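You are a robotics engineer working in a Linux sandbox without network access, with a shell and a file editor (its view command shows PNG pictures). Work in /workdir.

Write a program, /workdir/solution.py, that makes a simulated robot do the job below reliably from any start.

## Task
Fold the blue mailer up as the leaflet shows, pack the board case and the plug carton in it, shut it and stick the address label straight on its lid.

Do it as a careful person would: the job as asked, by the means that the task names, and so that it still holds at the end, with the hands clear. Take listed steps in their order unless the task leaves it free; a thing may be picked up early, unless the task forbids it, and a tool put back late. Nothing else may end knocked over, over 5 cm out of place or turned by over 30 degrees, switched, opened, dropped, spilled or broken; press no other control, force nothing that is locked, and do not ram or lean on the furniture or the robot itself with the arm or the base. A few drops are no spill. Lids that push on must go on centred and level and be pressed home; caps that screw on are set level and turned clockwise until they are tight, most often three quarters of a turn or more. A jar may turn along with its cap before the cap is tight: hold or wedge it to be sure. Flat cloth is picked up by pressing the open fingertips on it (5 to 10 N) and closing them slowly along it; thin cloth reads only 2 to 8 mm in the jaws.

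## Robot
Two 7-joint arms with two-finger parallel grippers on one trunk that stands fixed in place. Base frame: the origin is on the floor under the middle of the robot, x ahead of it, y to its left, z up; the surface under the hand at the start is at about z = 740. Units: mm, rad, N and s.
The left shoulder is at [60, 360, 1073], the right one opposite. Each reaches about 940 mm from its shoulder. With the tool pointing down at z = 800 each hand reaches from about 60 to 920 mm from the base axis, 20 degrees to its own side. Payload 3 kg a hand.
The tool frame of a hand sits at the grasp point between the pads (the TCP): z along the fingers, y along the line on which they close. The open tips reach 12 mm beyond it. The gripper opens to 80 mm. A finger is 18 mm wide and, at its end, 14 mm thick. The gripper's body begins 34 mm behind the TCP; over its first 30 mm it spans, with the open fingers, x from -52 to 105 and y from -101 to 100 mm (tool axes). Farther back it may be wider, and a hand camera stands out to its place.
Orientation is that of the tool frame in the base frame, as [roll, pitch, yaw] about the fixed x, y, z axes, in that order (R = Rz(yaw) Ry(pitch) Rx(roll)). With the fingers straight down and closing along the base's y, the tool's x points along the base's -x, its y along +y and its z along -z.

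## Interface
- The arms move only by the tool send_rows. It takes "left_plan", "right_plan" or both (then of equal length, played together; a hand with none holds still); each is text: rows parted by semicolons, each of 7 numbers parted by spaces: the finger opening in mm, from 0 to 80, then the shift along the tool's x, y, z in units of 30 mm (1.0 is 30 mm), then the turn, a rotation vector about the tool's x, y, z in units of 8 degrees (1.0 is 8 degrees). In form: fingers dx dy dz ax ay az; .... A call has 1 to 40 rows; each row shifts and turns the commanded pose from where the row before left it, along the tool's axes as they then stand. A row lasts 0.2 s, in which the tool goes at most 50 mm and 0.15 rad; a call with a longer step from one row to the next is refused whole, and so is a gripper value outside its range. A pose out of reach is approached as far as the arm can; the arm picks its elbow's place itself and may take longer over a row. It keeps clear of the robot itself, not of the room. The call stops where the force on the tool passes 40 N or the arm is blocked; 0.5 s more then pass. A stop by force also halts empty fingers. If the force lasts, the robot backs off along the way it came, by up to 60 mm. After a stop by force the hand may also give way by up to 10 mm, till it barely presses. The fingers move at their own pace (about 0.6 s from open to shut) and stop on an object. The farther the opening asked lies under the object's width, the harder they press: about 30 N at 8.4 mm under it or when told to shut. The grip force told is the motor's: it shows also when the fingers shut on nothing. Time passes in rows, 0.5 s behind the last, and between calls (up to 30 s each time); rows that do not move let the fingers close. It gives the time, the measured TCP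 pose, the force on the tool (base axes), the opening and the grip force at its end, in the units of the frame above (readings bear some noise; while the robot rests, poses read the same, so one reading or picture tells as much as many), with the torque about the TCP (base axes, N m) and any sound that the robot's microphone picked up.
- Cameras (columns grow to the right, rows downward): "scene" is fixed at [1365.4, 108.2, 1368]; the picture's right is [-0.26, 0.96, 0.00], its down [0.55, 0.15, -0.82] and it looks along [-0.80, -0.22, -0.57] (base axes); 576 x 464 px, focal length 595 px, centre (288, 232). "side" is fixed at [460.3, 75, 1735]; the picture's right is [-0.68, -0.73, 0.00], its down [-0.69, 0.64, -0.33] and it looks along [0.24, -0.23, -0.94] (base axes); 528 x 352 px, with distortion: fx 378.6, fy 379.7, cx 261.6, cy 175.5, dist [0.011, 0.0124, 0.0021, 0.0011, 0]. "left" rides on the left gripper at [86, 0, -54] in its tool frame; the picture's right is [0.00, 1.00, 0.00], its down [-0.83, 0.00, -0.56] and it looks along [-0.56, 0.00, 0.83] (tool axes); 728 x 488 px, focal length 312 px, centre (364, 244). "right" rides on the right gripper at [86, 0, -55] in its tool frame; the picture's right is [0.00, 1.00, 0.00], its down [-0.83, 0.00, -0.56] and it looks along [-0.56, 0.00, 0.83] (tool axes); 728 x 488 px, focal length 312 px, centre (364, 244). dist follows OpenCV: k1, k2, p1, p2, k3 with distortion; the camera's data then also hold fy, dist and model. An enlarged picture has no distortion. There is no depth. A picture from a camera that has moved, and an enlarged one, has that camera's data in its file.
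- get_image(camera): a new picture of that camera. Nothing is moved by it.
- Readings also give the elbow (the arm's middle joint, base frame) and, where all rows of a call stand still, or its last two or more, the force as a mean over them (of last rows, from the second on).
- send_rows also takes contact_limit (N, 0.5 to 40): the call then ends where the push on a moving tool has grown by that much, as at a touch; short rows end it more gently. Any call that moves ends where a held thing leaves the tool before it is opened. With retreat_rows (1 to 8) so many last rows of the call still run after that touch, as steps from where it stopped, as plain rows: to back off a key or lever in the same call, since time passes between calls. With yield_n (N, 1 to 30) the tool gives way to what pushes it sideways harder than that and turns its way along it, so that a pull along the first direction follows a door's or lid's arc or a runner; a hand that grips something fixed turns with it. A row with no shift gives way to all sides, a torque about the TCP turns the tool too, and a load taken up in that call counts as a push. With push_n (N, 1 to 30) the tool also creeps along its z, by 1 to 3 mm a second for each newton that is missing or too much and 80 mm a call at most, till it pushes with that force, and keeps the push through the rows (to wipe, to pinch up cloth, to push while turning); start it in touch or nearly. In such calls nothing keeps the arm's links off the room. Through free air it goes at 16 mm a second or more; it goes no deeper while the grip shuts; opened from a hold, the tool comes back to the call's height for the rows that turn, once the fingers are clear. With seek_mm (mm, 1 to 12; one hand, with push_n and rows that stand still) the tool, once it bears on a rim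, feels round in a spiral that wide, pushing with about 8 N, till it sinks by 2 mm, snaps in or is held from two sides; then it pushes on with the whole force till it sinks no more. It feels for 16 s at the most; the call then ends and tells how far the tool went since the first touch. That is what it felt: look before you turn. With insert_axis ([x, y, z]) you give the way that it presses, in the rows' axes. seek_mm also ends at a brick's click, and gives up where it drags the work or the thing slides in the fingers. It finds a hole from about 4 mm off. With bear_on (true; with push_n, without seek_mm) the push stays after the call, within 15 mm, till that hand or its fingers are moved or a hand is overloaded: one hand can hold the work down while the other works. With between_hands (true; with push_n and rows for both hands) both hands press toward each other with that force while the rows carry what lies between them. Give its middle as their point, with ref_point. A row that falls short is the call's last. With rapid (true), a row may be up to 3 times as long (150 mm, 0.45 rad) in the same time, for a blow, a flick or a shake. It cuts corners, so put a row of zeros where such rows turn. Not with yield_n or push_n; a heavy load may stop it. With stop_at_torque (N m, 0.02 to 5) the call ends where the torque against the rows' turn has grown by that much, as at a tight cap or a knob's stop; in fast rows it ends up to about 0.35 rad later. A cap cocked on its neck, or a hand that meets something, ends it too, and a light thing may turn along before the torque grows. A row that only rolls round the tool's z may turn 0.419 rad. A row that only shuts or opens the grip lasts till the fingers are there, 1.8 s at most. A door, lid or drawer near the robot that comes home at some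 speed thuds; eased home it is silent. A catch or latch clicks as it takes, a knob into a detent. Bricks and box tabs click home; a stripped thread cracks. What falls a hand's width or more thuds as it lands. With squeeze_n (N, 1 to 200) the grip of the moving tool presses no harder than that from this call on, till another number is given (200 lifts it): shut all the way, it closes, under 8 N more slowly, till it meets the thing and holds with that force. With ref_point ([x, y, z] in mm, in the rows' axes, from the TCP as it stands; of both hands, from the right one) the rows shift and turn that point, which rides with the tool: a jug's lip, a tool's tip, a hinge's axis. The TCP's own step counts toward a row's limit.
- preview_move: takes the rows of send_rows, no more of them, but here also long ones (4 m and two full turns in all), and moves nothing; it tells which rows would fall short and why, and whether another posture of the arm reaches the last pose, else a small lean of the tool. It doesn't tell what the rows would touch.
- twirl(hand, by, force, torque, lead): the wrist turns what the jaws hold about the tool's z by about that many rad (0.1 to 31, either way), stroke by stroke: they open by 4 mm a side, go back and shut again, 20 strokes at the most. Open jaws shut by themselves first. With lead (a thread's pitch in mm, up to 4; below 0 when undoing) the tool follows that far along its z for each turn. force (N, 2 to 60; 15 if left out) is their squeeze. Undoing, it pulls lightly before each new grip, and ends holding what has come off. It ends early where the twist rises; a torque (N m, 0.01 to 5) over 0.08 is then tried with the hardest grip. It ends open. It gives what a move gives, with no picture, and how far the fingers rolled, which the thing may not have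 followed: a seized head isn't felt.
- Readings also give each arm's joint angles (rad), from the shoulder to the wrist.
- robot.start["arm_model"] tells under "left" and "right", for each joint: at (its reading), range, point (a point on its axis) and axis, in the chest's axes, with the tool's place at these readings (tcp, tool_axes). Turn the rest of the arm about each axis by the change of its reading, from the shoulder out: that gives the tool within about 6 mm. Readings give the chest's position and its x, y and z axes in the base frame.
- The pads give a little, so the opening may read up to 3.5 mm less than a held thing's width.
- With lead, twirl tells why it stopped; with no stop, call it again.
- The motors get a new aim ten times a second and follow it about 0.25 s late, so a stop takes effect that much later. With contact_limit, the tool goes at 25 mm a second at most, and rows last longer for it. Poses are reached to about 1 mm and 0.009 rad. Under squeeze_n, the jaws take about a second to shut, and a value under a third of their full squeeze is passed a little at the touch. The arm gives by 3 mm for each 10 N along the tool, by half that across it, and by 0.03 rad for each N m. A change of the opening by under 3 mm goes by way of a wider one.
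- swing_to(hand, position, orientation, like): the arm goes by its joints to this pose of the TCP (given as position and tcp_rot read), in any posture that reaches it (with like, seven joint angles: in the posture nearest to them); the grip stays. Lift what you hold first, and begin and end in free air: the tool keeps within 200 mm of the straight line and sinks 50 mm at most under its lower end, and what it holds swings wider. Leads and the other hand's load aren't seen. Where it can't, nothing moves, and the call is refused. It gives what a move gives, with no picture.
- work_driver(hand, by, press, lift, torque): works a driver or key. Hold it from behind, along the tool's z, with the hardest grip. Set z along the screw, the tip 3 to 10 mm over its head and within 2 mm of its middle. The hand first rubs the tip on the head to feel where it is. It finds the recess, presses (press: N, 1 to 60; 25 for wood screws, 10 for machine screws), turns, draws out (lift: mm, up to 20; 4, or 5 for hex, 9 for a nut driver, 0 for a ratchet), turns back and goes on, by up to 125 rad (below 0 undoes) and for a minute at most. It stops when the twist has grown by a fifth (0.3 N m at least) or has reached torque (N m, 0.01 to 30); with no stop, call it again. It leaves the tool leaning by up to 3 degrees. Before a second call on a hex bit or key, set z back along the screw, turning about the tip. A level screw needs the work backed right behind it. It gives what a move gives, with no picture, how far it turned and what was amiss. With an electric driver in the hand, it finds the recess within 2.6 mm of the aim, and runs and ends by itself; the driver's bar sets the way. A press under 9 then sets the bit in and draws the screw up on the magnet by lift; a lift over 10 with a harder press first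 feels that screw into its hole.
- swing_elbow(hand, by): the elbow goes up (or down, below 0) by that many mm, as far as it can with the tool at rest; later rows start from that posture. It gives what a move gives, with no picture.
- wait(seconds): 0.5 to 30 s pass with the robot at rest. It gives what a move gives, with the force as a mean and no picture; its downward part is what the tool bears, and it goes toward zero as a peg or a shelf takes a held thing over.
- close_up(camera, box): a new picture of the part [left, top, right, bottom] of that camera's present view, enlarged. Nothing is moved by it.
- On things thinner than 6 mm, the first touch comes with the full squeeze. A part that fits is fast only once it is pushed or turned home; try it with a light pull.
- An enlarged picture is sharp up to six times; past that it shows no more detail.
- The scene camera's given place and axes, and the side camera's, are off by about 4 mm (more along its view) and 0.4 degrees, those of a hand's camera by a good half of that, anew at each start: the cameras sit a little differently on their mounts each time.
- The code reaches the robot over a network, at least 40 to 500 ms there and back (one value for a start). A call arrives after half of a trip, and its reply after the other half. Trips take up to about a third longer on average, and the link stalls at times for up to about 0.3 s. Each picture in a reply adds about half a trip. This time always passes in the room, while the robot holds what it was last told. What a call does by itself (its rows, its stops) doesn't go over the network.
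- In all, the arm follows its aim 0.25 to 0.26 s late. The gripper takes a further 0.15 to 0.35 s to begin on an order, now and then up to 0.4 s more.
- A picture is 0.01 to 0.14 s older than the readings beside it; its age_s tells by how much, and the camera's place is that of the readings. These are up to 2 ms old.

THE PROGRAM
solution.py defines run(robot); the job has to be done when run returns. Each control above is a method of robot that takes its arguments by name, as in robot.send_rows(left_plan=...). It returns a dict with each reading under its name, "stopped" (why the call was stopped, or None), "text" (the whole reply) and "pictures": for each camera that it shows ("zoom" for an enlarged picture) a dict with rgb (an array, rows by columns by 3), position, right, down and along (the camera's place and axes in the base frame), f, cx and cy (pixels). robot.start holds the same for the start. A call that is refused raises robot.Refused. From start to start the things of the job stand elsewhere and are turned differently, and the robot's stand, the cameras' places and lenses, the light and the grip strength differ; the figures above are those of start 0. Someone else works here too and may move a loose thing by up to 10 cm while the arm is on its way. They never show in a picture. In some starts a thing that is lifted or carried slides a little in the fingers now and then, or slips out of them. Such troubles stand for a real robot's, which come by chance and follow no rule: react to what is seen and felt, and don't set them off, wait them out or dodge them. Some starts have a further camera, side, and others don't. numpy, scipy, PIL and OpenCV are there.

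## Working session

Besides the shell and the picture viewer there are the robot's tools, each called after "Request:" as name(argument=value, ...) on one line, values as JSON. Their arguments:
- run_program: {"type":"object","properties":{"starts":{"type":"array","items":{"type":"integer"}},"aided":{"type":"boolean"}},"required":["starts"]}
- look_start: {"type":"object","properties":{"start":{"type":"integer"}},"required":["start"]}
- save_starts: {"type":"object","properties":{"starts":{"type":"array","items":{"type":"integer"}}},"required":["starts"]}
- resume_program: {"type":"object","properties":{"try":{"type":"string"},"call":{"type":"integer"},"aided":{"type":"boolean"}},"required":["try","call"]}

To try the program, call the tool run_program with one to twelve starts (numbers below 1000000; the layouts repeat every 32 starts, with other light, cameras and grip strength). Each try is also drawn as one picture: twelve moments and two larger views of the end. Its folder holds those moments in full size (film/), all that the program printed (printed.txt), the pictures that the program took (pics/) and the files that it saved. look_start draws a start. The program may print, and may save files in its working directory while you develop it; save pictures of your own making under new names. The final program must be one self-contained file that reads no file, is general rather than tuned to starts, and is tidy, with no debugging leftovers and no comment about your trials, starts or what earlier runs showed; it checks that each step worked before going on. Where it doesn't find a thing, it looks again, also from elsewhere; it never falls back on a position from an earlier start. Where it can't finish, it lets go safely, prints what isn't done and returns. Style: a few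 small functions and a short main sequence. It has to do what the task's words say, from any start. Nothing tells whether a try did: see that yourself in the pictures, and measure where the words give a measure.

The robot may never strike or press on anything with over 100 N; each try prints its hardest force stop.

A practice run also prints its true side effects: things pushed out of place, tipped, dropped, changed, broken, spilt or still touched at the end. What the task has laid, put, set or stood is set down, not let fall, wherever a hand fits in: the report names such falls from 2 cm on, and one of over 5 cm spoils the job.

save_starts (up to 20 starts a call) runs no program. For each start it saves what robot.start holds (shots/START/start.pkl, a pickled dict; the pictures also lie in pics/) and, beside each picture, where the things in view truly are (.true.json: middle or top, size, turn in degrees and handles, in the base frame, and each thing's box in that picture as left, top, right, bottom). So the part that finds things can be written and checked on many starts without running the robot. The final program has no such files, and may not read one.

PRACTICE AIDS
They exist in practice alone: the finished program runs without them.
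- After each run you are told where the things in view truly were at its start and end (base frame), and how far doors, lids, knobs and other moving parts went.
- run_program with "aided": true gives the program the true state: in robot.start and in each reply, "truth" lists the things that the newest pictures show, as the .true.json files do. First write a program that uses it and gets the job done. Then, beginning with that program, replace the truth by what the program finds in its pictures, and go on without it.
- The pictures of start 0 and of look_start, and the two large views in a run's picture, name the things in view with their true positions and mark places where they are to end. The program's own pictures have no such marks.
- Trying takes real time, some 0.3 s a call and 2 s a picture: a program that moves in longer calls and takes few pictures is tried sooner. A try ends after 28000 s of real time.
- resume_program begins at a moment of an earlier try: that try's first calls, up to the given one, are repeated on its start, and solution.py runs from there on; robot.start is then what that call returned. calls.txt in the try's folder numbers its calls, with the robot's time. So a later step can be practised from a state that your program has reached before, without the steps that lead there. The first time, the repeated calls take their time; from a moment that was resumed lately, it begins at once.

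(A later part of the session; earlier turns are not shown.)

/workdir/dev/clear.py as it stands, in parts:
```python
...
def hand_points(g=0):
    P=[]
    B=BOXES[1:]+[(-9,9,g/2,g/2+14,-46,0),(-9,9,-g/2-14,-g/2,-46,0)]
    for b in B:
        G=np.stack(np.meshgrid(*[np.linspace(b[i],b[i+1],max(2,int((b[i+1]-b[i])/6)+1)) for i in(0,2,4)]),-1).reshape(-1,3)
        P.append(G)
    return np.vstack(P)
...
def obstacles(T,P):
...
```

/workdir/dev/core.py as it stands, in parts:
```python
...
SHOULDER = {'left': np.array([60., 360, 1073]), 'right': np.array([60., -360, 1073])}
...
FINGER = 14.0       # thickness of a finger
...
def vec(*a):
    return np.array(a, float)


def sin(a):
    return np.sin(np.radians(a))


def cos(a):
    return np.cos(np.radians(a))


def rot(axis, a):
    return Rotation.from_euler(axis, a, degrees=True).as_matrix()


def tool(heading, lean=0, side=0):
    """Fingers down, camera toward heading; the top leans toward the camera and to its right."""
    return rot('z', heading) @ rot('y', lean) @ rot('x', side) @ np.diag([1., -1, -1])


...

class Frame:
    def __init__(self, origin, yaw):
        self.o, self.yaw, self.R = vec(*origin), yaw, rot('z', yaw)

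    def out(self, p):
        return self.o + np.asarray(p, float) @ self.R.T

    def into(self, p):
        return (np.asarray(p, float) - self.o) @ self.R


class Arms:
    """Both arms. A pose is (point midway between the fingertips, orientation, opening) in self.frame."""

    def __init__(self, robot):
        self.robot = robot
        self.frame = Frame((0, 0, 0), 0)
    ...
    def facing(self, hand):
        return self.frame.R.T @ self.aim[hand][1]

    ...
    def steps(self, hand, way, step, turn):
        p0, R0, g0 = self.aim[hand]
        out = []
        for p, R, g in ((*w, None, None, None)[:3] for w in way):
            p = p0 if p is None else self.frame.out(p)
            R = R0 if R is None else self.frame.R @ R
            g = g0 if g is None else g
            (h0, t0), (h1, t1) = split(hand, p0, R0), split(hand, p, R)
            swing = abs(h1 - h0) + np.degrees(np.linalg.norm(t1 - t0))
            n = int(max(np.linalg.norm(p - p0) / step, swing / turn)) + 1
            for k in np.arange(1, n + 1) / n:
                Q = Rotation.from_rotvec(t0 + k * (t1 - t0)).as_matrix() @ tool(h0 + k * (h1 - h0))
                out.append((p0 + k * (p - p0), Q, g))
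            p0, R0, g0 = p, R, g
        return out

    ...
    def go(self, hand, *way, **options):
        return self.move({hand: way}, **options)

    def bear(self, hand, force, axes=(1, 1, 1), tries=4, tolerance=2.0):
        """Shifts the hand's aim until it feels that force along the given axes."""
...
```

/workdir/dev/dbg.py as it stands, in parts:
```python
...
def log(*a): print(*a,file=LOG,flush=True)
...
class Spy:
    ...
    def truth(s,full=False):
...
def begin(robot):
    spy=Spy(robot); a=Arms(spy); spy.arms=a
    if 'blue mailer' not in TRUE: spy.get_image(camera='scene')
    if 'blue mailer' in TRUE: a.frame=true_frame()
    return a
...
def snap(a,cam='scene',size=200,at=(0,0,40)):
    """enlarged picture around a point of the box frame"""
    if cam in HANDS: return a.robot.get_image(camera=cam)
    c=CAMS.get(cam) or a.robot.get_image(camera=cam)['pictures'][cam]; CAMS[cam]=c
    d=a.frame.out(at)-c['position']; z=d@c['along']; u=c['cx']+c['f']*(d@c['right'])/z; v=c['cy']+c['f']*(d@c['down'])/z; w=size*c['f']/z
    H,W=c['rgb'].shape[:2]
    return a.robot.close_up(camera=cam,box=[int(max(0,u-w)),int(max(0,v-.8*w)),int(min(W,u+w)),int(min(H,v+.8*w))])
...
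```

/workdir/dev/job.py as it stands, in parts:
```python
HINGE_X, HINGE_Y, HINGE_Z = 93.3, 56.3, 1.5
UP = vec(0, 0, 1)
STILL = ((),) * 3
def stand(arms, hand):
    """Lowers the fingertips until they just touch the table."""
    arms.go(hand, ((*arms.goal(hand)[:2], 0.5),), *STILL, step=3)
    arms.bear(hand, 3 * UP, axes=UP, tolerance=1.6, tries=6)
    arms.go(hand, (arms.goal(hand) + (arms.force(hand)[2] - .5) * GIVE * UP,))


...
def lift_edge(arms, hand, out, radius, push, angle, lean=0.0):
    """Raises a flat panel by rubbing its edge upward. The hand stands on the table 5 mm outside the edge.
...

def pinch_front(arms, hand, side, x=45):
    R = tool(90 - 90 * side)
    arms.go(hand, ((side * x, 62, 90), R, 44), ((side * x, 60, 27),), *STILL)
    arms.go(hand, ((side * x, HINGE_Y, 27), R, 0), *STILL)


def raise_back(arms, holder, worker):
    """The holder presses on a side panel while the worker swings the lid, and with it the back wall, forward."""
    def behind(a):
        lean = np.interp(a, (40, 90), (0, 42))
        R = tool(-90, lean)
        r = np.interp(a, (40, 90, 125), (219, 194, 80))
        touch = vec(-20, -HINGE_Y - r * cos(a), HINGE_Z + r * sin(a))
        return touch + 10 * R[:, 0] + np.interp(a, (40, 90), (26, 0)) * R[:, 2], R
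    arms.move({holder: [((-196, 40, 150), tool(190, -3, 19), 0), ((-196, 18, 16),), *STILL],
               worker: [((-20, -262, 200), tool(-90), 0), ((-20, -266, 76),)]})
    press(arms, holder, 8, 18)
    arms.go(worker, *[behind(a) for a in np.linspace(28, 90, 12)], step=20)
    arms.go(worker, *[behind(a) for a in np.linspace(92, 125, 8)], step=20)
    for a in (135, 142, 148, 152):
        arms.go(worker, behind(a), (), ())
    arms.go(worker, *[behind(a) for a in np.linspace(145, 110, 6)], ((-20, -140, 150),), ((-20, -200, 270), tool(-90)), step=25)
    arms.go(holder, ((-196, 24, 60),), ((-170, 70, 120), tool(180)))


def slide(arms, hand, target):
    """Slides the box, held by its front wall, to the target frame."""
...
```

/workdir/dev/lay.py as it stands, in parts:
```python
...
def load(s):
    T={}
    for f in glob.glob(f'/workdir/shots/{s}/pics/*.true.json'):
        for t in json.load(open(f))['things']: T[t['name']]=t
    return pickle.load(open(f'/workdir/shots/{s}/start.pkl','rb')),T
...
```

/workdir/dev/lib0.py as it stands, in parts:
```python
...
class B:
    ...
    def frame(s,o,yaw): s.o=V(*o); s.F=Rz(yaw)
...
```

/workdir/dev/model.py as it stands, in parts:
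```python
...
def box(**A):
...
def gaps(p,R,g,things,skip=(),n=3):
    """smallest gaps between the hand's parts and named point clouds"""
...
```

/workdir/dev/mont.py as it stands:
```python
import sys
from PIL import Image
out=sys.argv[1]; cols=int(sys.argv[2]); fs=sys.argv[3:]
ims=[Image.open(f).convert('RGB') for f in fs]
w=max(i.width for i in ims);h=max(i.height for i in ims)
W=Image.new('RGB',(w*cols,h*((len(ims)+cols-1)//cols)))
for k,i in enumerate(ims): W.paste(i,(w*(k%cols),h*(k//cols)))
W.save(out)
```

```bash
cd /workdir && python3 - <<'E'
s=open('dev/core.py').read()
s=s.replace('''class Frame:
    def __init__(self, origin, yaw):
        self.o, self.yaw, self.R = vec(*origin), yaw, rot('z', yaw)
''','''class Frame:
    """A frame on the table. With side -1 its x is mirrored, so that one routine serves both ends of the box."""

    def __init__(self, origin, yaw, side=1):
        self.o, self.yaw, self.side = vec(*origin), yaw, side
        self.R = rot('z', yaw) * vec(side, 1, 1)

    def mirrored(self, side):
        return Frame(self.o, self.yaw, side)

    def tool_out(self, R):
        return self.R @ R * vec(1, self.side, 1)

    def tool_into(self, R):
        return self.R.T @ R * vec(1, self.side, 1)
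''')
s=s.replace("return self.frame.R.T @ self.aim[hand][1]","return self.frame.tool_into(self.aim[hand][1])").replace("self.frame.R @ R\n","self.frame.tool_out(R)\n")
open('dev/core.py','w').write(s)
s=open('dev/job.py').read()
i=s.index('def pinch_front'); j=s.index('def raise_back')
s=s[:i]+'''def pinch_front(arms, hand, x, force=0):
    R = tool(180)
    arms.go(hand, ((x, 62, 95), R, 44), ((x, 60, 28),), *STILL)
    arms.go(hand, ((x, HINGE_Y, 28), R, 0), *STILL)
    arms.bear(hand, force * UP, axes=UP)


'''+s[j:]+'''

def fold_ears(arms, hand):
    back = [((114, -41, 35), tool(18, 37, 1), 80), ((112, -20, 43), tool(31, 34, 7), 71),
            ((101, -8, 45), tool(43, 32, 13), 62), ((84, -8, 49), tool(58, 28, 18), 51),
            ((65, -18, 52), tool(75, 22, 21), 35), ((55, -28, 52), tool(87, 19, 23), 25),
            ((47, -42, 49), tool(98, 15, 25), 15)]
    arms.go(hand, ((185, -18, 150), *back[0][1:]), ((160, -26, 70),), back[0], *STILL)
    for b in back[1:]: arms.go(hand, b, (), (), step=8, turn=5)
    arms.go(hand, *back[-2:2:-1], ((110, -5, 60),), ((135, 20, 110),), ((165, 85, 90), tool(90), 80), step=15)

    def front(a):
        return vec(90 + 47 + 36 * cos(a), HINGE_Y - 36 * sin(a), 26),
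    arms.go(hand, front(-55), *STILL)
    for a in range(-25, 140, 20): arms.go(hand, front(a - 10), front(a), (), (), step=8)
    arms.go(hand, *[front(a) for a in range(120, 20, -15)], ((175, 30, 90),))


def roll_side(arms, hand):
    def over(a, lean, g, r=48):
        R = tool(90, 0, lean)
        return vec(89 - r * sin(a), 0, 62 + r * cos(a)) + (FINGER + g / 2) * R[:, 1], R, g
    arms.go(hand, ((234, 0, 60), tool(90, 0, 2), 0), ((234, 0, 8),), *STILL)
    stand(arms, hand)
    lift_edge(arms, hand, vec(1, 0, 0), 121, 5, 88, lean=.3)
    snap(arms, size=200, at=(80, 0, 50))
    arms.go(hand, over(0, 22, 0), (), over(20, 20, 0), *STILL, step=8)
    arms.go(hand, over(35, 20, 24), over(50, 18, 48), *STILL, step=5)
    arms.go(hand, over(70, 16, 48), over(85, 15, 48, 53), *STILL, step=5)
    snap(arms, size=200, at=(80, 0, 50))
    arms.go(hand, ((72, 0, 45), tool(90, 0, 8)), *STILL, step=5)
    arms.go(hand, ((72, 0, 24), tool(90)), *STILL, step=5)
    for g in (38, 28, 18, 0):
        arms.go(hand, ((96 - max(g, 11) / 2, 0, 22), None, g), *STILL)
    snap(arms, size=200, at=(80, 0, 50))
    arms.go(hand, (None, None, 30), *STILL, ((90, 0, 100),), ((200, 0, 200),))
'''
open('dev/job.py','w').write(s)
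E
cat > dev/e3.py <<'E'
def run(robot):
    a=begin(robot); a.frame=Frame((586,-14.3,740),-90)
    a.robot.get_image(camera='side')
    pinch_front(a,'left',-60,8)
    fold_ears(a,'right')
    log(a.robot.truth(True))
    roll_side(a,'right')
    log(a.robot.truth(True))
    snap(a,size=200,at=(80,0,50))
E
./mk e3
```

```text
(no output)
```

Request:
resume_program(try="023_start0", call=66, aided=true)

```text
start 0: the program ran to its end; ended at 233 s after 51 calls; force stops 7, the hardest at 60 N; side effects: ship box front is still touched; picture: runs/025_start0/film.png
truly, at the start (base frame, mm): blue mailer middle [619.0, -42.0, 741.0], turned -171.0 degrees; board case middle [910.0, -261.0, 748.0], turned 99.0 degrees; blue mailer inside top [619.0, -46.0, 743.0], turned -171.0 degrees; plug carton middle [837.0, -142.0, 748.0], turned -177.0 degrees; address label middle [420.0, -212.0, 815.0], turned -172.0 degrees; label feeder middle [425.0, -253.0, 777.0], turned -172.0 degrees; blue mailer right lid wing middle [542.0, -227.0, 741.0], turned to 0.0 degrees (shut 90.0, open 0.0); blue mailer right back ear middle [518.0, -143.0, 741.0], turned to 0.0 degrees (shut 90.0, open 0.0); blue mailer lid middle [644.0, -211.0, 741.0], turned to -0.0 degrees (shut 90.0, open 0.0); blue mailer tuck flap middle [656.0, -291.0, 741.0], turned to -0.0 degrees (shut 90.0, open 0.0); leaflet middle [695.0, -433.0, 873.0], turned 180.0 degrees; blue mailer right wall top middle [465.0, -66.0, 741.0], turned to 0.0 degrees (shut 90.0, open 0.0); blue mailer right inner wall middle [433.0, -71.0, 741.0], turned to 0.0 degrees (shut 90.0, open 0.0); blue mailer back wall middle [632.0, -128.0, 741.0], turned to -0.0 degrees (shut 90.0, open 0.0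); blue mailer right outer wall middle [497.0, -61.0, 741.0], turned to -0.0 degrees (shut 90.0, open 0.0); blue mailer front wall middle [606.0, 42.0, 741.0], turned to 0.0 degrees (shut 90.0, open 0.0)
truly, at the end (base frame, mm): blue mailer middle [585.0, -11.0, 742.0], turned 90.0 degrees; board case middle [910.0, -261.0, 748.0], turned 99.0 degrees; blue mailer inside top [581.0, -11.0, 743.0], turned 90.0 degrees; plug carton middle [837.0, -155.0, 748.0], turned -159.0 degrees; address label middle [420.0, -212.0, 815.0], turned -172.0 degrees; blue mailer front wall middle [642.0, -11.0, 771.0], turned to 89.4 degrees (shut 90.0, open 0.0); blue mailer right front ear middle [648.0, 103.0, 770.0], turned to -10.9 degrees (shut 90.0, open 0.0); blue mailer right outer wall middle [586.0, 112.0, 742.0], turned to 0.2 degrees (shut 90.0, open 0.0); blue mailer right wall top middle [586.0, 145.0, 742.0], turned to 0.0 degrees (shut 90.0, open 0.0); blue mailer back wall middle [515.0, -11.0, 768.0], turned to 63.0 degrees (shut 90.0, open 0.0); blue mailer right back ear middle [513.0, 104.0, 764.0], turned to -10.6 degrees (shut 90.0, open 0.0); blue mailer right inner wall middle [587.0, 177.0, 742.0], turned to 0.2 degrees (shut 90.0, open 0.0); blue mailer left inner wall middle [585.0, -135.0, 821.0], turned to 1.5 degrees (shut 90.0, open 0.0); blue mailer left front ear middle [617.0, -103.0, 770.0], turned to 85.9 degrees (shut 90.0, open 0.0); blue mailer left wall top middle [585.0, -143.0, 789.0], turned to 53.8 degrees (shut 90.0, open 0.0); blue mailer left outer wall middle [585.0, -124.0, 764.0], turned to 48.4 degrees (shut 90.0, open 0.0)
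truly, parts that move: blue mailer right lid wing turns from 90 (shut) to 0 (open) degrees: 0 at the start, 0 to 0.1 on the way, 0.1 at the end; blue mailer right back ear turns from 90 (shut) to 0 (open) degrees: 0 at the start, -10.7 to 0 on the way, -10.6 at the end; blue mailer lid turns from 90 (shut) to 0 (open) degrees: -0 at the start, -0 to 1.2 on the way, -0 at the end; blue mailer tuck flap turns from 90 (shut) to 0 (open) degrees: -0 at the start, -0 to 0.8 on the way, 0.8 at the end; blue mailer right wall top turns from 90 (shut) to 0 (open) degrees: 0 at the start, 0 to 0.1 on the way, 0 at the end; blue mailer right inner wall turns from 90 (shut) to 0 (open) degrees: 0 at the start, 0 to 0.2 on the way, 0.2 at the end; blue mailer back wall turns from 90 (shut) to 0 (open) degrees: -0 at the start, -0 to 80.6 on the way, 63 at the end; blue mailer right outer wall turns from 90 (shut) to 0 (open) degrees: -0 at the start, -0.1 to 0.4 on the way, 0.2 at the end
```

```bash
cd /workdir && ./lg 150
```

```text
#1  get_image side B=73 F=77 L[420,-212,815]/8/0 M[586,-15,741]/-90/0 C[910,-261,748]/-81/0 ebr=-11 efl=-11 efr=-11 C[837,-155,748]/21/0
#2 pinch_front t145 L[-57.5 57.5 29.2] g44 f[0. 0.5 0.7]   
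#3 pinch_front t146 L[-58.2 53.9 29.8] g3 f[-0.2 -0.5 0.3] F=90 M[583,-13,742]/-90/0  
#4 bear<pinch_front t148 L[-58.1 54. 29.7] g3 f[-1.4 -0.4 2.9] M[583,-13,741]/-90/0  
#5 bear<pinch_front t149 L[-58.1 54.3 29.7] g3 f[0.9 -2.4 8. ]   
#6 fold_ears t152 R[129.1 -36.9 47.5] g80 f[0.2 0.3 0.4] M[583,-13,742]/-90/0 ebl=-11 stopped in row 12 (right hand): the force on the tool passed its
#7 fold_ears t154 R[112.7 -19.9 43.1] g71 f[-0.5 -0.6 -0.2] M[584,-13,742]/-90/0  
#8 fold_ears t156 R[100.9 -7.6 45.9] g62 f[1. 0.2 -1.1]   
#9 fold_ears t158 R[84.1 -7.5 48.7] g51 f[-0.5 0. 0.3]   
#10 fold_ears t160 R[64.8 -16.8 52.6] g35 f[0.2 -0. 0.1]   
#11 fold_ears t162 R[55. -28. 51.5] g25 f[-0.8 0.2 -0.6]   
#12 fold_ears t163 R[47.7 -42.9 48.9] g15 f[-0.3 -0.5 0. ]   
#13 fold_ears t169 R[167. 86.5 89.8] g80 f[-0.3 -0.3 0. ]   
#14 fold_ears t170 R[157.6 87.3 25. ] g80 f[0.3 -0.4 -0.6]   
#15 fold_ears t172 R[169.4 71.6 26.3] g80 f[-0.2 0.3 0.9]   
#16 fold_ears t174 R[172.8 59. 27.6] g80 f[-0.4 1.1 0.5] M[583,-13,742]/-91/0 efl=12  
#17 fold_ears t175 R[171.7 46.4 27.3] g80 f[0.9 2.1 1.4] M[582,-12,741]/-91/0 efl=36  
#18 fold_ears t177 R[166.8 35.2 27.8] g80 f[1.5 1.3 1.5] M[582,-12,742]/-91/0 efl=57  
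#19 fold_ears t178 R[159.1 26.6 27.2] g80 f[1.4 0.4 1. ] M[582,-12,741]/-91/0 efl=74  
#20 fold_ears t180 fl[-3 0 0] R[147.3 21.3 26.7] g80 f[2. 1.1 1.6] M[583,-12,742]/-91/0 efl=104  
#21 fold_ears t182 R[134.4 20. 26.1] g80 f[0.5 0.3 -1.5] M[584,-13,742]/-90/0 efl=127  
#22 fold_ears t183 R[121.9 24.1 25.2] g80 f[0.4 -0.4 -0.1] M[584,-13,741]/-90/0 efl=146  
#23 fold_ears t184 R[111.4 30.9 25.5] g80 f[0.4 -0.8 -0.2] M[584,-13,742]/-90/0 efl=161  
#24 fold_ears t187 R[176.4 28.8 91. ] g80 f[0.4 -0.3 0.7] efl=85  
B=72 F=90 T=1 ebl=-11 ebr=-11 efl=85 efr=-11
#25 roll_side t189 R[236. -1.7 7.7] g0 f[0.2 0.5 -0.6]   
#26 stand<roll_side t191 R[234.8 -0.4 0.8] g0 f[-0.8 -0.4 2.3]   
#27 stand<roll_side t192 R[234.9 -0.5 0.8] g0 f[-0.4 -0.2 0.4]   
#28 lift_edge<roll_side t194 R[228.8 -0.1 0.8] g0 f[-0.4 -0.5 0. ]   
#29 bear<lift_edge t196 fl[-3 0 1] R[227.3 0.2 0.6] g0 f[2.8 -0.9 -0.1]   
#30 bear<lift_edge t197 fl[-4 1 1] R[226.6 -0.3 0.8] g0 f[5.3 -1.2 0.9] M[584,-12,742]/-90/0  
#31 lift_edge<roll_side t199 R[210.7 -0.7 59.1] g0 f[0. 0.6 -0.8] M[583,-13,742]/-90/0  
#32 lift_edge<roll_side t202 R[234.6 -0.1 0.7] g0 f[2.8 -0.1 2.2] M[584,-13,742]/-90/0  
#33 lift_edge<roll_side t204 R[228.9 0.1 0.9] g0 f[-0.4 -0.2 0.7]   
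#34 bear<lift_edge t205 fl[-3 1 0] R[227.4 0.4 0.7] g0 f[2.9 -0.3 -0.1] M[584,-12,742]/-90/0  
#35 bear<lift_edge t206 R[227.3 0.5 0.7] g0 f[5.3 -1.8 2.9]   
#36 lift_edge<roll_side t212 R[109.5 -1.1 107.3] g0 f[0.7 -0.3 1.5] B=70 Il=13 Ol=63 Tl=37 M[583,-13,742]/-90/0 ebl=-14 efl=87  
#37 snap<roll_side get_image scene 
#38 snap<roll_side close_up scene 
#39 roll_side t215 R[86.4 -0.4 102.8] g0 f[0.4 1.6 0.2] B=68 Il=11 Ol=73 Tl=44  
#40 roll_side t217 R[87.7 -0.4 81.4] g48 f[0.5 -0.4 1.8] B=65 Ol=76 Tl=62 M[583,-13,742]/-91/0 ebl=-12  
#41 roll_side t220 fl[-2 1 0] R[73.8 0.9 68. ] g48 f[4. -8.1 26.1] Il=3 Ol=83 Tl=81 M[583,-13,742]/-90/0 efl=89  
#42 snap<roll_side close_up scene 
#43 roll_side t222 R[73. 1.6 65. ] g48 f[-0.3 -0.4 3.1] Ol=81 Tl=89 stopped in row 5 (right hand): the force on the tool passed its limit at 43 N (the
#44 roll_side t223 fl[0 -2 2] R[73. 3. 62.4] g48 f[0.7 -2.1 6.9] Ol=79 Tl=95 M[584,-12,742]/-90/0 stopped in row 6 (right hand): the force on the tool
#45 roll_side t224 fl[-1 -1 4] R[74.5 3.2 62.4] g44 f[0.5 -2.3 6.8]  stopped in row 3 (right hand): the force on the tool passed its limit at 42 N (th
#46 roll_side t226 R[77.4 4.2 62.9] g28 f[-0.3 -0.7 8.5] Ol=85 Tl=91 stopped in row 2 (right hand): the force on the tool passed its limit at 60 N (th
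#47 roll_side t227 fl[0 -2 3] R[77. 4.7 63.2] g28 f[-1.2 -0.8 6.7]  stopped in row 3 (right hand): the force on the tool passed its limit at 44 N (the
#48 roll_side t228 R[80.2 5.9 62.8] g0 f[0.6 -1.3 10.4] B=62 Il=1 Ol=90 Tl=88 M[585,-11,742]/-90/0 stopped in row 3 (right hand): the force on the too
#49 snap<roll_side close_up scene Tl=90
#50 roll_side t232 fl[0 0 2] R[200.9 -3.2 196.4] g30 f[-0.8 0. -0.2] Ol=48 Tl=54 M[585,-11,741]/-90/0 efl=86  
B=63 F=89 Il=2 Ol=48 T=1 Tl=54 ebl=-11 ebr=-11 efl=86 efr=-11
#51 snap close_up scene 
```

```bash
cd /workdir && grep -h "^#6 " runs/025_start0/log.txt | cut -c1-600; ls runs/025_start0/pics; python3 dev/mont.py dev/a.png 2 runs/025_start0/pics/*zoom.png
```

```text
#6 fold_ears t152 R[129.1 -36.9 47.5] g80 f[0.2 0.3 0.4] M[583,-13,742]/-90/0 ebl=-11 stopped in row 12 (right hand): the force on the tool passed its limit at 40 N (the readings are from after the stop); the commanded pose is now the measured one stops so far: 1, the hardest at 40 N
093_side.json
093_side.png
135_scene.json
135_scene.png
136_zoom.json
136_zoom.png
140_zoom.json
140_zoom.png
148_zoom.json
148_zoom.png
150_zoom.json
150_zoom.png
```

View /workdir/dev/a.png

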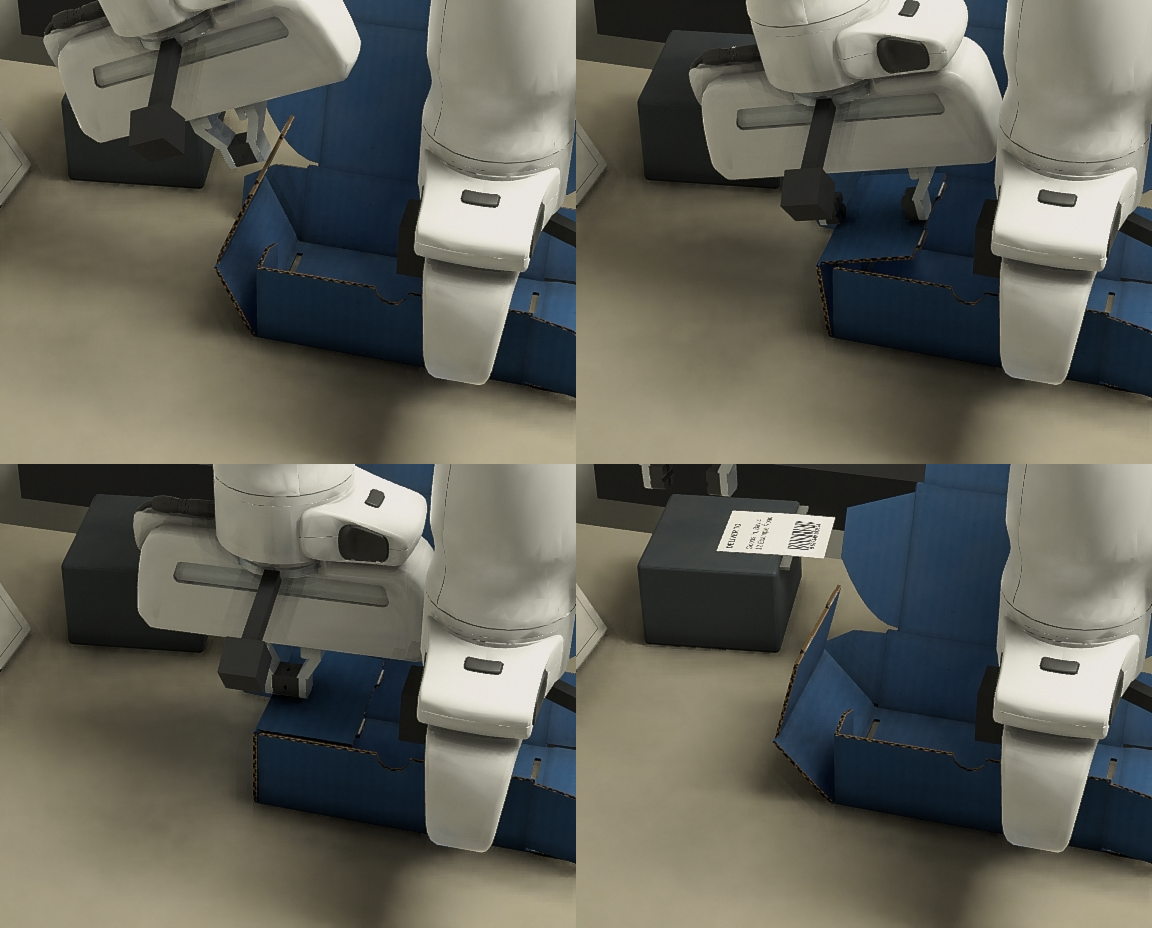

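```bash
cd /workdir && cat > /tmp/c.py <<'E'
import sys; sys.path.insert(0,'/workdir/dev')
from model import *
T=load(0)[1]
for x in (586,625):
    F=Frame((x,-14,740),-90)
    for p in((129,-37,47),(114,-41,35),(160,-26,70)):
        print(x,p,{k:round(v) for k,v in obstacles(T,F.out(vec(*p)+hand_points(80)@tool(18,37,1).T)).items()})
E
python3 /tmp/c.py
python3 - <<'E'
s=open('/workdir/dev/job.py').read()
i=s.index("    snap(arms, size=200, at=(80, 0, 50))\n    arms.go(hand, over(0")
s=s[:i]+'''    arms.go(hand, over(0, 22, 0), (), over(20, 20, 0), *STILL, step=8)
    arms.go(hand, over(35, 18, 35), over(50, 15, 70), *STILL, step=5)
    arms.go(hand, over(70, 14, 70), over(85, 12, 70, 53), *STILL, step=5)
    snap(arms, size=200, at=(80, 0, 50))
    arms.go(hand, ((84, 0, 46), tool(90, 0, 8)), *STILL, step=4)
    arms.go(hand, ((73, 0, 47), None, 48), *STILL, step=4)
    snap(arms, size=200, at=(80, 0, 50))
    arms.go(hand, ((72, 0, 24), tool(90)), *STILL, step=4)
    for g in (38, 28, 18, 0):
        arms.go(hand, ((96 - max(g, 11) / 2, 0, 22), None, g), *STILL)
    snap(arms, size=200, at=(80, 0, 50))
    arms.go(hand, (None, None, 30), *STILL, ((90, 0, 100),), ((200, 0, 200),))
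'''
open('/workdir/dev/job.py','w').write(s)
E
cat > dev/e3.py <<'E'
def run(robot):
    a=begin(robot); a.frame=Frame((586,-14.3,740),-90)
    a.robot.get_image(camera='side')
    pinch_front(a,'left',-60,0)
    slide(a,'left',Frame((625,-10,740),-90))
    a.bear('left',8*UP)
    fold_ears(a,'right')
    log(a.robot.truth(True))
    roll_side(a,'right')
    log(a.robot.truth(True))
    snap(a,size=200,at=(80,0,50))
E
./mk e3
```

```text
586 (129, -37, 47) {'fd': -3, 'lab': 10, 'B': 237, 'P': 159, 'lf': 78}
586 (114, -41, 35) {'fd': -10, 'lab': 6, 'B': 240, 'P': 158, 'lf': 83}
586 (160, -26, 70) {'fd': 20, 'lab': 26, 'B': 228, 'P': 161, 'lf': 67}
625 (129, -37, 47) {'fd': 22, 'lab': 48, 'B': 202, 'P': 123, 'lf': 78}
625 (114, -41, 35) {'fd': 19, 'lab': 43, 'B': 205, 'P': 121, 'lf': 83}
625 (160, -26, 70) {'fd': 36, 'lab': 60, 'B': 193, 'P': 129, 'lf': 67}
```

Request:
resume_program(try="023_start0", call=66, aided=true)

```text
start 0: the program ran to its end; ended at 247 s after 58 calls; force stops 0; side effects: ship box front is still touched; picture: runs/026_start0/film.png
truly, at the start (base frame, mm): blue mailer middle [619.0, -42.0, 741.0], turned -171.0 degrees; board case middle [910.0, -261.0, 748.0], turned 99.0 degrees; blue mailer inside top [619.0, -46.0, 743.0], turned -171.0 degrees; plug carton middle [837.0, -142.0, 748.0], turned -177.0 degrees; address label middle [420.0, -212.0, 815.0], turned -172.0 degrees; label feeder middle [425.0, -253.0, 777.0], turned -172.0 degrees; blue mailer right lid wing middle [542.0, -227.0, 741.0], turned to 0.0 degrees (shut 90.0, open 0.0); blue mailer right back ear middle [518.0, -143.0, 741.0], turned to 0.0 degrees (shut 90.0, open 0.0); blue mailer lid middle [644.0, -211.0, 741.0], turned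 to -0.0 degrees (shut 90.0, open 0.0); blue mailer tuck flap middle [656.0, -291.0, 741.0], turned to -0.0 degrees (shut 90.0, open 0.0); leaflet middle [695.0, -433.0, 873.0], turned 180.0 degrees; blue mailer right wall top middle [465.0, -66.0, 741.0], turned to 0.0 degrees (shut 90.0, open 0.0); blue mailer right inner wall middle [433.0, -71.0, 741.0], turned to 0.0 degrees (shut 90.0, open 0.0); blue mailer back wall middle [632.0, -128.0, 741.0], turned to -0.0 degrees (shut 90.0, open 0.0); blue mailer right outer wall middle [497.0, -61.0, 741.0], turned to -0.0 degrees (shut 90.0, open 0.0); blue mailer front wall middle [606.0, 42.0, 741.0], turned to 0.0 degrees (shut 90.0, open 0.0)
truly, at the end (base frame, mm): blue mailer middle [626.0, -6.0, 741.0], turned 90.0 degrees; board case middle [910.0, -261.0, 748.0], turned 99.0 degrees; blue mailer inside top [622.0, -6.0, 743.0], turned 90.0 degrees; plug carton middle [837.0, -155.0, 748.0], turned -159.0 degrees; address label middle [420.0, -212.0, 815.0], turned -172.0 degrees; blue mailer front wall middle [682.0, -6.0, 771.0], turned to 90.0 degrees (shut 90.0, open 0.0); blue mailer right front ear middle [687.0, 109.0, 770.0], turned to -10.9 degrees (shut 90.0, open 0.0); blue mailer right outer wall middle [626.0, 117.0, 742.0], turned to 0.3 degrees (shut 90.0, open 0.0); blue mailer right wall top middle [626.0, 150.0, 742.0], turned to 0.0 degrees (shut 90.0, open 0.0); blue mailer back wall middle [560.0, -5.0, 770.0], turned to 71.5 degrees (shut 90.0, open 0.0); blue mailer right back ear middle [556.0, 109.0, 767.0], turned to -10.6 degrees (shut 90.0, open 0.0); blue mailer right inner wall middle [626.0, 183.0, 742.0], turned to 0.2 degrees (shut 90.0, open 0.0); blue mailer left front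 ear middle [657.0, -99.0, 770.0], turned to 82.2 degrees (shut 90.0, open 0.0); blue mailer left lid wing middle [524.0, -109.0, 847.0], turned to 0.0 degrees (shut 90.0, open 0.0); blue mailer right lid wing middle [525.0, 98.0, 847.0], turned to 0.1 degrees (shut 90.0, open 0.0); blue mailer lid middle [525.0, -5.0, 846.0], turned to -9.4 degrees (shut 90.0, open 0.0)
truly, parts that move: blue mailer right lid wing turns from 90 (shut) to 0 (open) degrees: 0 at the start, 0 to 0.1 on the way, 0.1 at the end; blue mailer right back ear turns from 90 (shut) to 0 (open) degrees: 0 at the start, -10.7 to 0 on the way, -10.6 at the end; blue mailer lid turns from 90 (shut) to 0 (open) degrees: -0 at the start, -9.4 to 0.3 on the way, -9.4 at the end; blue mailer tuck flap turns from 90 (shut) to 0 (open) degrees: -0 at the start, -0 to 0.8 on the way, 0.8 at the end; blue mailer right wall top turns from 90 (shut) to 0 (open) degrees: 0 at the start, 0 to 0.1 on the way, 0 at the end; blue mailer right inner wall turns from 90 (shut) to 0 (open) degrees: 0 at the start, 0 to 0.2 on the way, 0.2 at the end; blue mailer back wall turns from 90 (shut) to 0 (open) degrees: -0 at the start, -0 to 87.4 on the way, 71.5 at the end; blue mailer right outer wall turns from 90 (shut) to 0 (open) degrees: -0 at the start, -0 to 0.4 on the way, 0.3 at the end
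```

```bash
cd /workdir && ./lg 170 | grep -v "^#1[5-9]\|^#2[0-3]"; python3 dev/mont.py dev/a.png 2 runs/026_start0/pics/*zoom.png
```

```text
#1  get_image side B=73 F=77 L[420,-212,815]/8/0 M[586,-15,741]/-90/0 C[910,-261,748]/-81/0 ebr=-11 efl=-11 efr=-11 C[837,-155,748]/21/0
#2 pinch_front t145 L[-57.7 57.8 29.5] g44 f[0. 0.5 0.7]   
#3 pinch_front t146 L[-58. 53.5 30.1] g3 f[0.3 -0.4 1. ] F=90 M[583,-13,742]/-90/0  
#4 slide t150 L[-59.5 55.7 30.1] g3 f[-0.5 0. 0.7] M[624,-7,742]/-90/0  
#5 bear t151 L[-59.3 56. 29.9] g3 f[1.4 1. 3.1]   
#6 bear t152 L[-59.3 56.3 30. ] g3 f[-0.7 -1.5 5.9] M[624,-8,742]/-90/0  
#7 bear t154 L[-59.3 56. 30. ] g3 f[1.3 0.3 7.5]   
#8 fold_ears t157 fl[-2 2 7] R[116.6 -41.4 36.8] g80 f[11. -4.9 10.2] B=65 M[625,-5,741]/-91/0 ebl=-12  
#9 fold_ears t159 fl[-3 2 6] R[111.5 -19.3 47.6] g71 f[2.1 -2.6 15.9] B=79 ebl=10  
#10 fold_ears t161 fl[-3 1 7] R[103.4 -5.6 51.7] g62 f[6.7 1.9 14.8] B=87 ebl=29  
#11 fold_ears t163 fl[-3 1 8] R[89.9 -3.3 55. ] g52 f[11.5 6.5 14.1] B=85 ebl=51  
#12 fold_ears t165 fl[-3 0 8] R[65.4 -13.9 59.1] g34 f[3.2 7.4 12.8] B=79 L=-2 M[623,-4,741]/-92/0 ebl=86  
#13 fold_ears t167 fl[-3 -1 8] R[54.4 -23. 59.7] g24 f[-1.6 7.6 14.9] B=76 ebl=104  
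#14 fold_ears t168 fl[-3 0 8] R[42.1 -38.6 58.7] g13 f[-7.4 5.5 19.9] B=71 ebl=129  
#24 fold_ears t188 fl[-1 1 9] R[119.5 22.4 26. ] g80 f[0.4 -0.8 0.2] B=73 M[624,-6,742]/-91/0 efl=142  
#25 fold_ears t190 fl[-1 1 8] R[110.7 30.1 25.7] g80 f[1. -0.7 -0.6] M[624,-6,741]/-90/0 efl=157  
#26 fold_ears t192 fl[-2 2 6] R[173.7 28.8 89. ] g80 f[-0.3 -0.4 -0.1] M[625,-6,741]/-90/0 efl=82  
B=73 F=90 L=-2 T=1 ebl=54 ebr=-11 efl=82 efr=-11
#27 roll_side t194 fl[-2 0 8] R[232.5 -1.2 7.1] g0 f[-0.3 0.3 0.5]   
#28 stand<roll_side t196 fl[-1 0 7] R[232.7 -0.6 0.7] g0 f[1. 0.3 0.9]   
#29 bear<stand t198 fl[-1 1 8] R[232.7 -0.6 0.7] g0 f[-0.1 -0.3 1.7]   
#30 stand<roll_side t198 fl[-2 0 8] R[232.7 -0.6 0.7] g0 f[0.2 0.1 2.8]   
#31 lift_edge<roll_side t200 fl[-2 0 8] R[228.1 -0.5 0.6] g0 f[3.3 0.5 2.9]   
#32 bear<lift_edge t202 fl[-1 1 8] R[226.4 -0.2 0.8] g0 f[2.9 -0.6 2.8]   
#33 bear<lift_edge t203 fl[-1 1 8] R[226.4 -0.2 0.8] g0 f[3. -0.2 2.8]   
#34 bear<lift_edge t204 fl[-1 1 7] R[225.6 -0.2 0.6] g0 f[5. -1.5 3.1]   
#35 lift_edge<roll_side t207 fl[1 0 7] R[210.4 -0.9 57.7] g0 f[0.2 0.7 -0.2] M[624,-6,742]/-90/0  
#36 lift_edge<roll_side t209 fl[0 1 7] R[233.9 0.5 1. ] g0 f[-0.2 -1. 2.5] M[625,-6,741]/-90/0  
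#37 lift_edge<roll_side t211 fl[-1 1 8] R[228. -0.4 0.9] g0 f[0.7 -0.2 0.2]   
#38 bear<lift_edge t213 fl[-2 0 9] R[226.1 -0.9 1.1] g0 f[0.3 -0.4 0.8] M[625,-6,742]/-90/0  
#39 bear<lift_edge t214 fl[-2 -1 9] R[225.5 -0.6 0.9] g0 f[3.3 -0.3 2.7] M[625,-6,741]/-90/0  
#40 bear<lift_edge t215 fl[-1 -1 9] R[225.5 -0.7 0.8] g0 f[3.1 0.2 1.8] M[625,-6,742]/-90/0  
#41 bear<lift_edge t217 fl[-2 -1 7] R[225.3 -0.8 0.8] g0 f[5. 1. 2.] M[625,-6,741]/-90/0  
#42 lift_edge<roll_side t222 fl[-2 0 8] R[104.1 -1. 106.1] g0 f[-0.2 -0.6 0. ] Tl=7  
#43 roll_side t224 fl[-2 0 8] R[84.7 -1.9 102.8] g0 f[0.9 0.1 0.6]   
#44 roll_side t227 fl[-2 0 8] R[98. -1.8 80.5] g70 f[0. 0.4 0.2]   
#45 roll_side t230 fl[-3 0 8] R[83.4 -1.9 56.4] g70 f[0.5 0.6 1. ]   
#46 snap<roll_side get_image scene 
#47 snap<roll_side close_up scene 
#48 roll_side t232 fl[-3 1 7] R[81.9 -1. 45.5] g70 f[-0.7 0.5 0. ]   
#49 roll_side t234 fl[-2 0 7] R[71.7 -1.6 46.1] g48 f[0.5 0.1 0.3]   
#50 snap<roll_side close_up scene M[625,-6,742]/-90/0
#51 roll_side t236 fl[1 0 3] R[69.3 3.2 42.3] g48 f[0.2 0.1 0.7] M[625,-6,741]/-90/0 efl=84 stopped in row 5 (right hand): the arm was blocked; the commanded pose is now 
#52 roll_side t237 fl[1 -1 3] R[67. 5. 42.9] g38 f[-0.6 0. -0.7] B=76 efl=92 stopped in row 2 (right hand): the arm was blocked; the commanded pose is now the measured on
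#53 roll_side t239 fl[0 -2 3] R[82.3 -0.7 20.9] g28 f[-0.2 -0.4 0.1] B=72 efl=82  the right forearm leant on something, up to 26 N | hardest press of base, trunk or arm s
#54 roll_side t240 fl[1 -1 3] R[87.3 -0.5 20.9] g18 f[0.3 0.3 0.4]   hardest press of base, trunk or arm so far: 43 N | 
#55 roll_side t242 R[91. -0.6 21.1] g3 f[-1.3 0.9 0.3]   hardest press of base, trunk or arm so far: 43 N | 
#56 snap<roll_side close_up scene 
#57 roll_side t246 fl[-1 -1 4] R[198.9 -0.1 199.3] g30 f[-0.4 0.1 -0.4] L=-9 M[626,-6,741]/-90/0  hardest press of base, trunk or arm so far: 43 N | 
B=72 F=90 Il=-1 L=-9 T=1 Tl=7 ebl=54 ebr=-11 efl=82 efr=-11
#58 snap close_up scene 
```

View /workdir/dev/a.png

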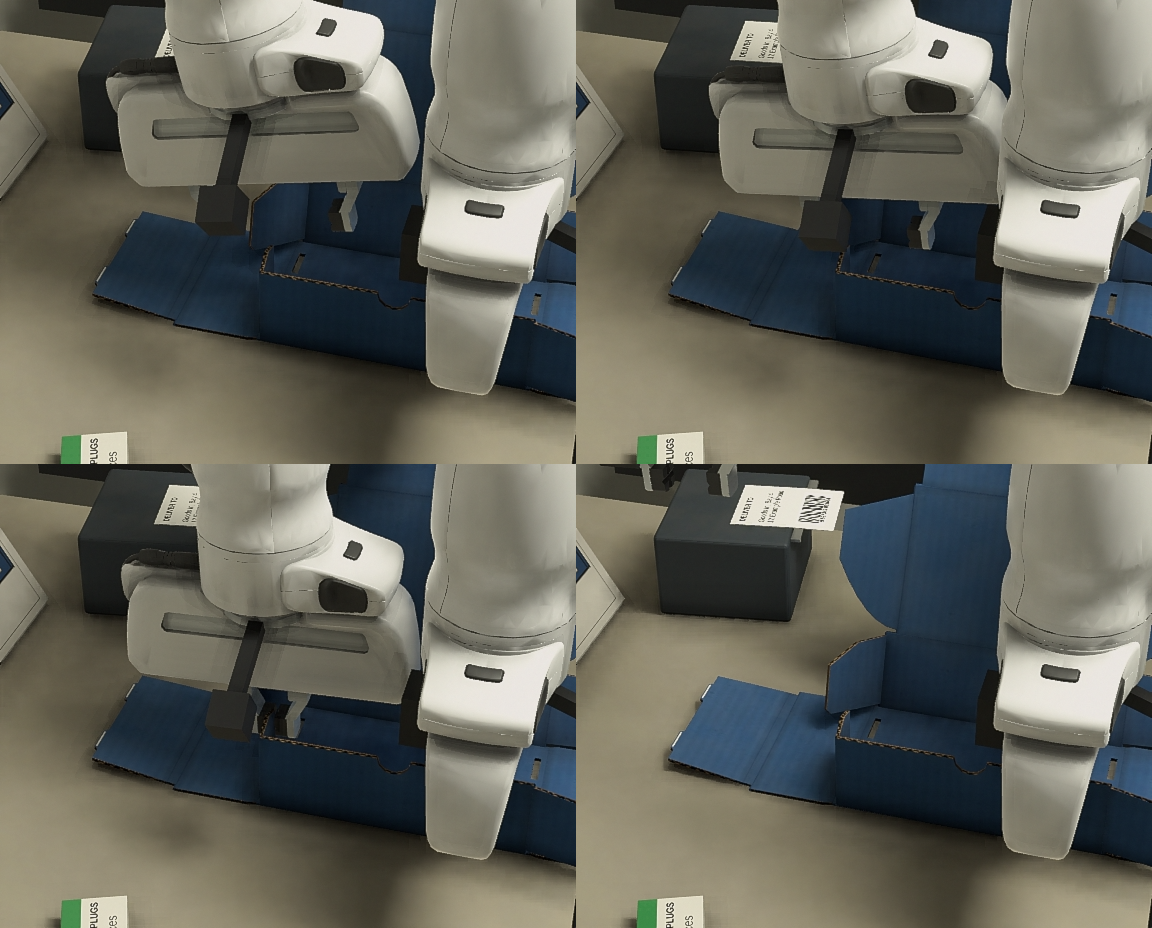

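```bash
cd /workdir
cat >> dev/model.py <<'E'
def wrist(h,p,R):
    """capsules (a,b,r) of the wrist links, base frame"""
    z=R[:,2]; c=p-222*z; W=c
    for _ in range(4):
        d=W-SHOULDER[h]; L=np.linalg.norm(d); d/=L; L=min(L,719); x=(326**2-393**2+L*L)/(2*L); n=vec(0,0,1)-d*d[2]; n/=np.linalg.norm(n)
        E=SHOULDER[h]+x*d+np.sqrt(max(0,326**2-x*x))*n
        u=E-W; u=u-z*(u@z); u/=np.linalg.norm(u); W=c+88*u
    a=np.cross(z,u); f=(E-W)/np.linalg.norm(E-W)
    return [(W-5*a,W+80*a,54),(c+20*z,c-40*z,48),(W+90*a,W+70*a+180*f,40),(W+180*f,E,58),(c+60*z,c+35*z,44)]
def capdist(C,P):
    o=[]
    for a,b,r in C:
        t=np.clip((P-a)@(b-a)/((b-a)@(b-a)),0,1); o.append(np.linalg.norm(P-a-t[:,None]*(b-a),axis=1).min()-r)
    return min(o)
def capcap(C,D): return min(capdist(C,np.linspace(a,b,12))-r for a,b,r in D)
E
cat > /tmp/c.py <<'E'
import sys; sys.path.insert(0,'/workdir/dev')
from model import *
for side,w,h in((1,'right','left'),(-1,'left','right')):
  F=Frame((635,-10,740),-90,side)
  lid=F.out(np.vstack([box(B=b)[k] for b in(72,88) for k in('L','T','wl','wr')]))
  cap=lambda hand,p,R:wrist(hand,F.out(p),F.tool_out(R))
  for hl in(0,15):
    H=cap(h,(-60,56,28),tool(180,hl)); print(w,'holder lean',hl,'lid',round(capdist(H,lid)),end=' | ')
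    for p,R in(((72,0,24),tool(90)),((72,0,24),tool(90,15)),((110,30,26),tool(90)),((110,30,26),tool(90,10)),((47,-42,49),tool(98,15,25))):
        C=cap(w,p,R); print(round(capdist(C,lid)),round(capcap(C,H)),end=' ; ')
    print()
E
python3 /tmp/c.py
```

```text
right holder lean 0 lid -2 | -16 47 ; -5 18 ; -23 64 ; -4 50 ; 15 66 ; 
right holder lean 15 lid 10 | -16 78 ; -5 53 ; -23 95 ; -4 85 ; 15 100 ; 
left holder lean 0 lid -23 | -10 10 ; 8 22 ; 16 56 ; 32 57 ; 25 57 ; 
left holder lean 15 lid -13 | -10 31 ; 8 48 ; 16 78 ; 32 84 ; 25 86 ; 
```

```bash
cd /workdir && cat > /tmp/c.py <<'E'
import sys; sys.path.insert(0,'/workdir/dev')
from model import *
F=Frame((625,-10,740),-90)
lid=F.out(np.vstack([box(B=73,L=-2)[k] for k in('L','T','wl','wr')]))
for p,R in(((72,0,46),tool(90,0,8)),((70,2,42),tool(90,0,6)),((110,30,26),tool(90)),((91,0,21),tool(90))):
    print(p,[round(capdist([c],lid)) for c in wrist('right',F.out(p),F.tool_out(R))])
d=load(0)[0]; m=d['arm_model']['right']; print(m.keys() if isinstance(m,dict) else m)
for k,v in m.items(): print(k,v)
E
python3 /tmp/c.py; tail -12 runs/026_start0/log.txt | cut -c1-420 | grep "#5[13]"; ls runs/026_start0/film
```

```text
(72, 0, 46) [12, 85, 27, 164, 75]
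(70, 2, 42) [7, 84, 21, 158, 75]
(110, 30, 26) [5, 109, 16, 147, 96]
(91, 0, 21) [-18, 76, -5, 147, 66]
dict_keys(['at', 'range', 'point', 'axis', 'slides', 'tcp', 'tool_axes'])
at [0.09547, -0.28222, 0.12723, 2.51764, 0.04503, 0.90443, 0.18989]
range [[-2.86234, 2.86234], [-1.72788, 1.72788], [-2.86234, 2.86234], [0.10472, 3.03687], [-2.86234, 2.86234], [-0.57596, 3.12414], [-3.64774, 2.07694]]
point [[60.0, -360.0, 0.0], [60.0, -360.0, 0.0], [-27.6, -368.4, 303.5], [49.6, -350.5, 326.3], [395.4, -280.2, 153.7], [395.4, -280.2, 153.7], [481.8, -263.6, 46.7]]
axis [[0.0, 0.0, 1.0], [-0.0954, 0.9954, 0.0], [-0.2772, -0.0266, 0.9604], [-0.2159, 0.9758, -0.0353], [0.772, 0.1484, -0.6181], [-0.1888, 0.982, 0.0], [0.0, 0.0, -1.0]]
slides [False, False, False, False, False, False, False]
tcp [481.8, -263.6, -53.3]
tool_axes [[-1.0, 0.0, 0.0], [0.0, 1.0, 0.0], [0.0, 0.0, -1.0]]
#51 roll_side t236 fl[1 0 3] R[69.3 3.2 42.3] g48 f[0.2 0.1 0.7] M[625,-6,741]/-90/0 efl=84 stopped in row 5 (right hand): the arm was blocked; the commanded pose is now the measured one the right forearm leant on something, up to 44 N | hardest press of base, trunk or arm so far: 43 N | stops so far: 1
#53 roll_side t239 fl[0 -2 3] R[82.3 -0.7 20.9] g28 f[-0.2 -0.4 0.1] B=72 efl=82  the right forearm leant on something, up to 26 N | hardest press of base, trunk or arm so far: 43 N | stops so far: 2
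00_140s.png
01_150s.png
02_159s.png
03_169s.png
04_179s.png
05_190s.png
06_201s.png
07_211s.png
08_224s.png
09_230s.png
10_242s.png
11_247s.png
```

```bash
cd /workdir && cat > /tmp/c.py <<'E'
import sys; sys.path.insert(0,'/workdir/dev')
from model import *
for side,w,h in((1,'right','left'),(-1,'left','right')):
  F=Frame((635,-10,740),-90,side)
  bx=[box(B=b,F=90,Ol=90,Tl=90,Il=90,efl=90,ebl=90) for b in(72,81,90)]
  lid=F.out(np.vstack([b[k] for b in bx for k in('L','T','wl','wr')]))
  cap=lambda hand,p,R:wrist(hand,F.out(p),F.tool_out(R))
  for hp,hl in(((-60,56,30),20),((-70,56,34),28)):
    H=cap(h,hp,tool(180,hl)); print(w,'holder lean',hl,'lid',round(capdist(H,lid)),gaps(hp,tool(180,hl),3,{k:bx[2][k] for k in('F','efr','L','wr')},skip=('fing',)),end=' | ')
    for p,R in(((72,0,26),tool(90,20)),((72,0,31),tool(90,27)),((90,0,31),tool(90,27)),((90,10,28),tool(90,20)),((110,30,30),tool(90,20)),((110,30,30),tool(90,10,10))):
        C=cap(w,p,R); print(round(capdist(C,lid)),round(capcap(C,H)),end=' ; ')
    print()
for p,R in(((90,0,26),tool(90,20)),((90,0,31),tool(90,27)),((90,10,28),tool(90,20))):
    print(gaps(p,R,12,{k:bx[2][k] for k in('F','Ol','Tl','L','wl')},skip=('fing',)))
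E
python3 /tmp/c.py
```

```text
right holder lean 20 lid 14 [(3, 'knuck+', 'F'), (4, 'knuck-', 'F'), (8, 'palm', 'F')] | 5 61 ; 29 65 ; 30 80 ; 13 77 ; 28 97 ; 6 120 ; 
right holder lean 28 lid 36 [(3, 'knuck+', 'F'), (3, 'knuck+', 'efr'), (4, 'knuck-', 'efr')] | 5 84 ; 29 87 ; 30 102 ; 13 100 ; 28 119 ; 6 144 ; 
left holder lean 20 lid -11 [(3, 'knuck+', 'F'), (4, 'knuck-', 'F'), (8, 'palm', 'F')] | 19 60 ; 43 67 ; 48 82 ; 33 77 ; 57 100 ; 47 120 ; 
left holder lean 28 lid 11 [(3, 'knuck+', 'F'), (3, 'knuck+', 'efr'), (4, 'knuck-', 'efr')] | 19 86 ; 43 90 ; 48 106 ; 33 103 ; 57 123 ; 47 148 ; 
[(2, 'palm', 'Tl'), (3, 'palm', 'Ol'), (5, 'knuck+', 'Ol')]
[(3, 'palm', 'Ol'), (3, 'palm', 'Tl'), (5, 'knuck+', 'Tl')]
[(4, 'palm', 'Ol'), (4, 'palm', 'Tl'), (5, 'knuck+', 'Ol')]
```

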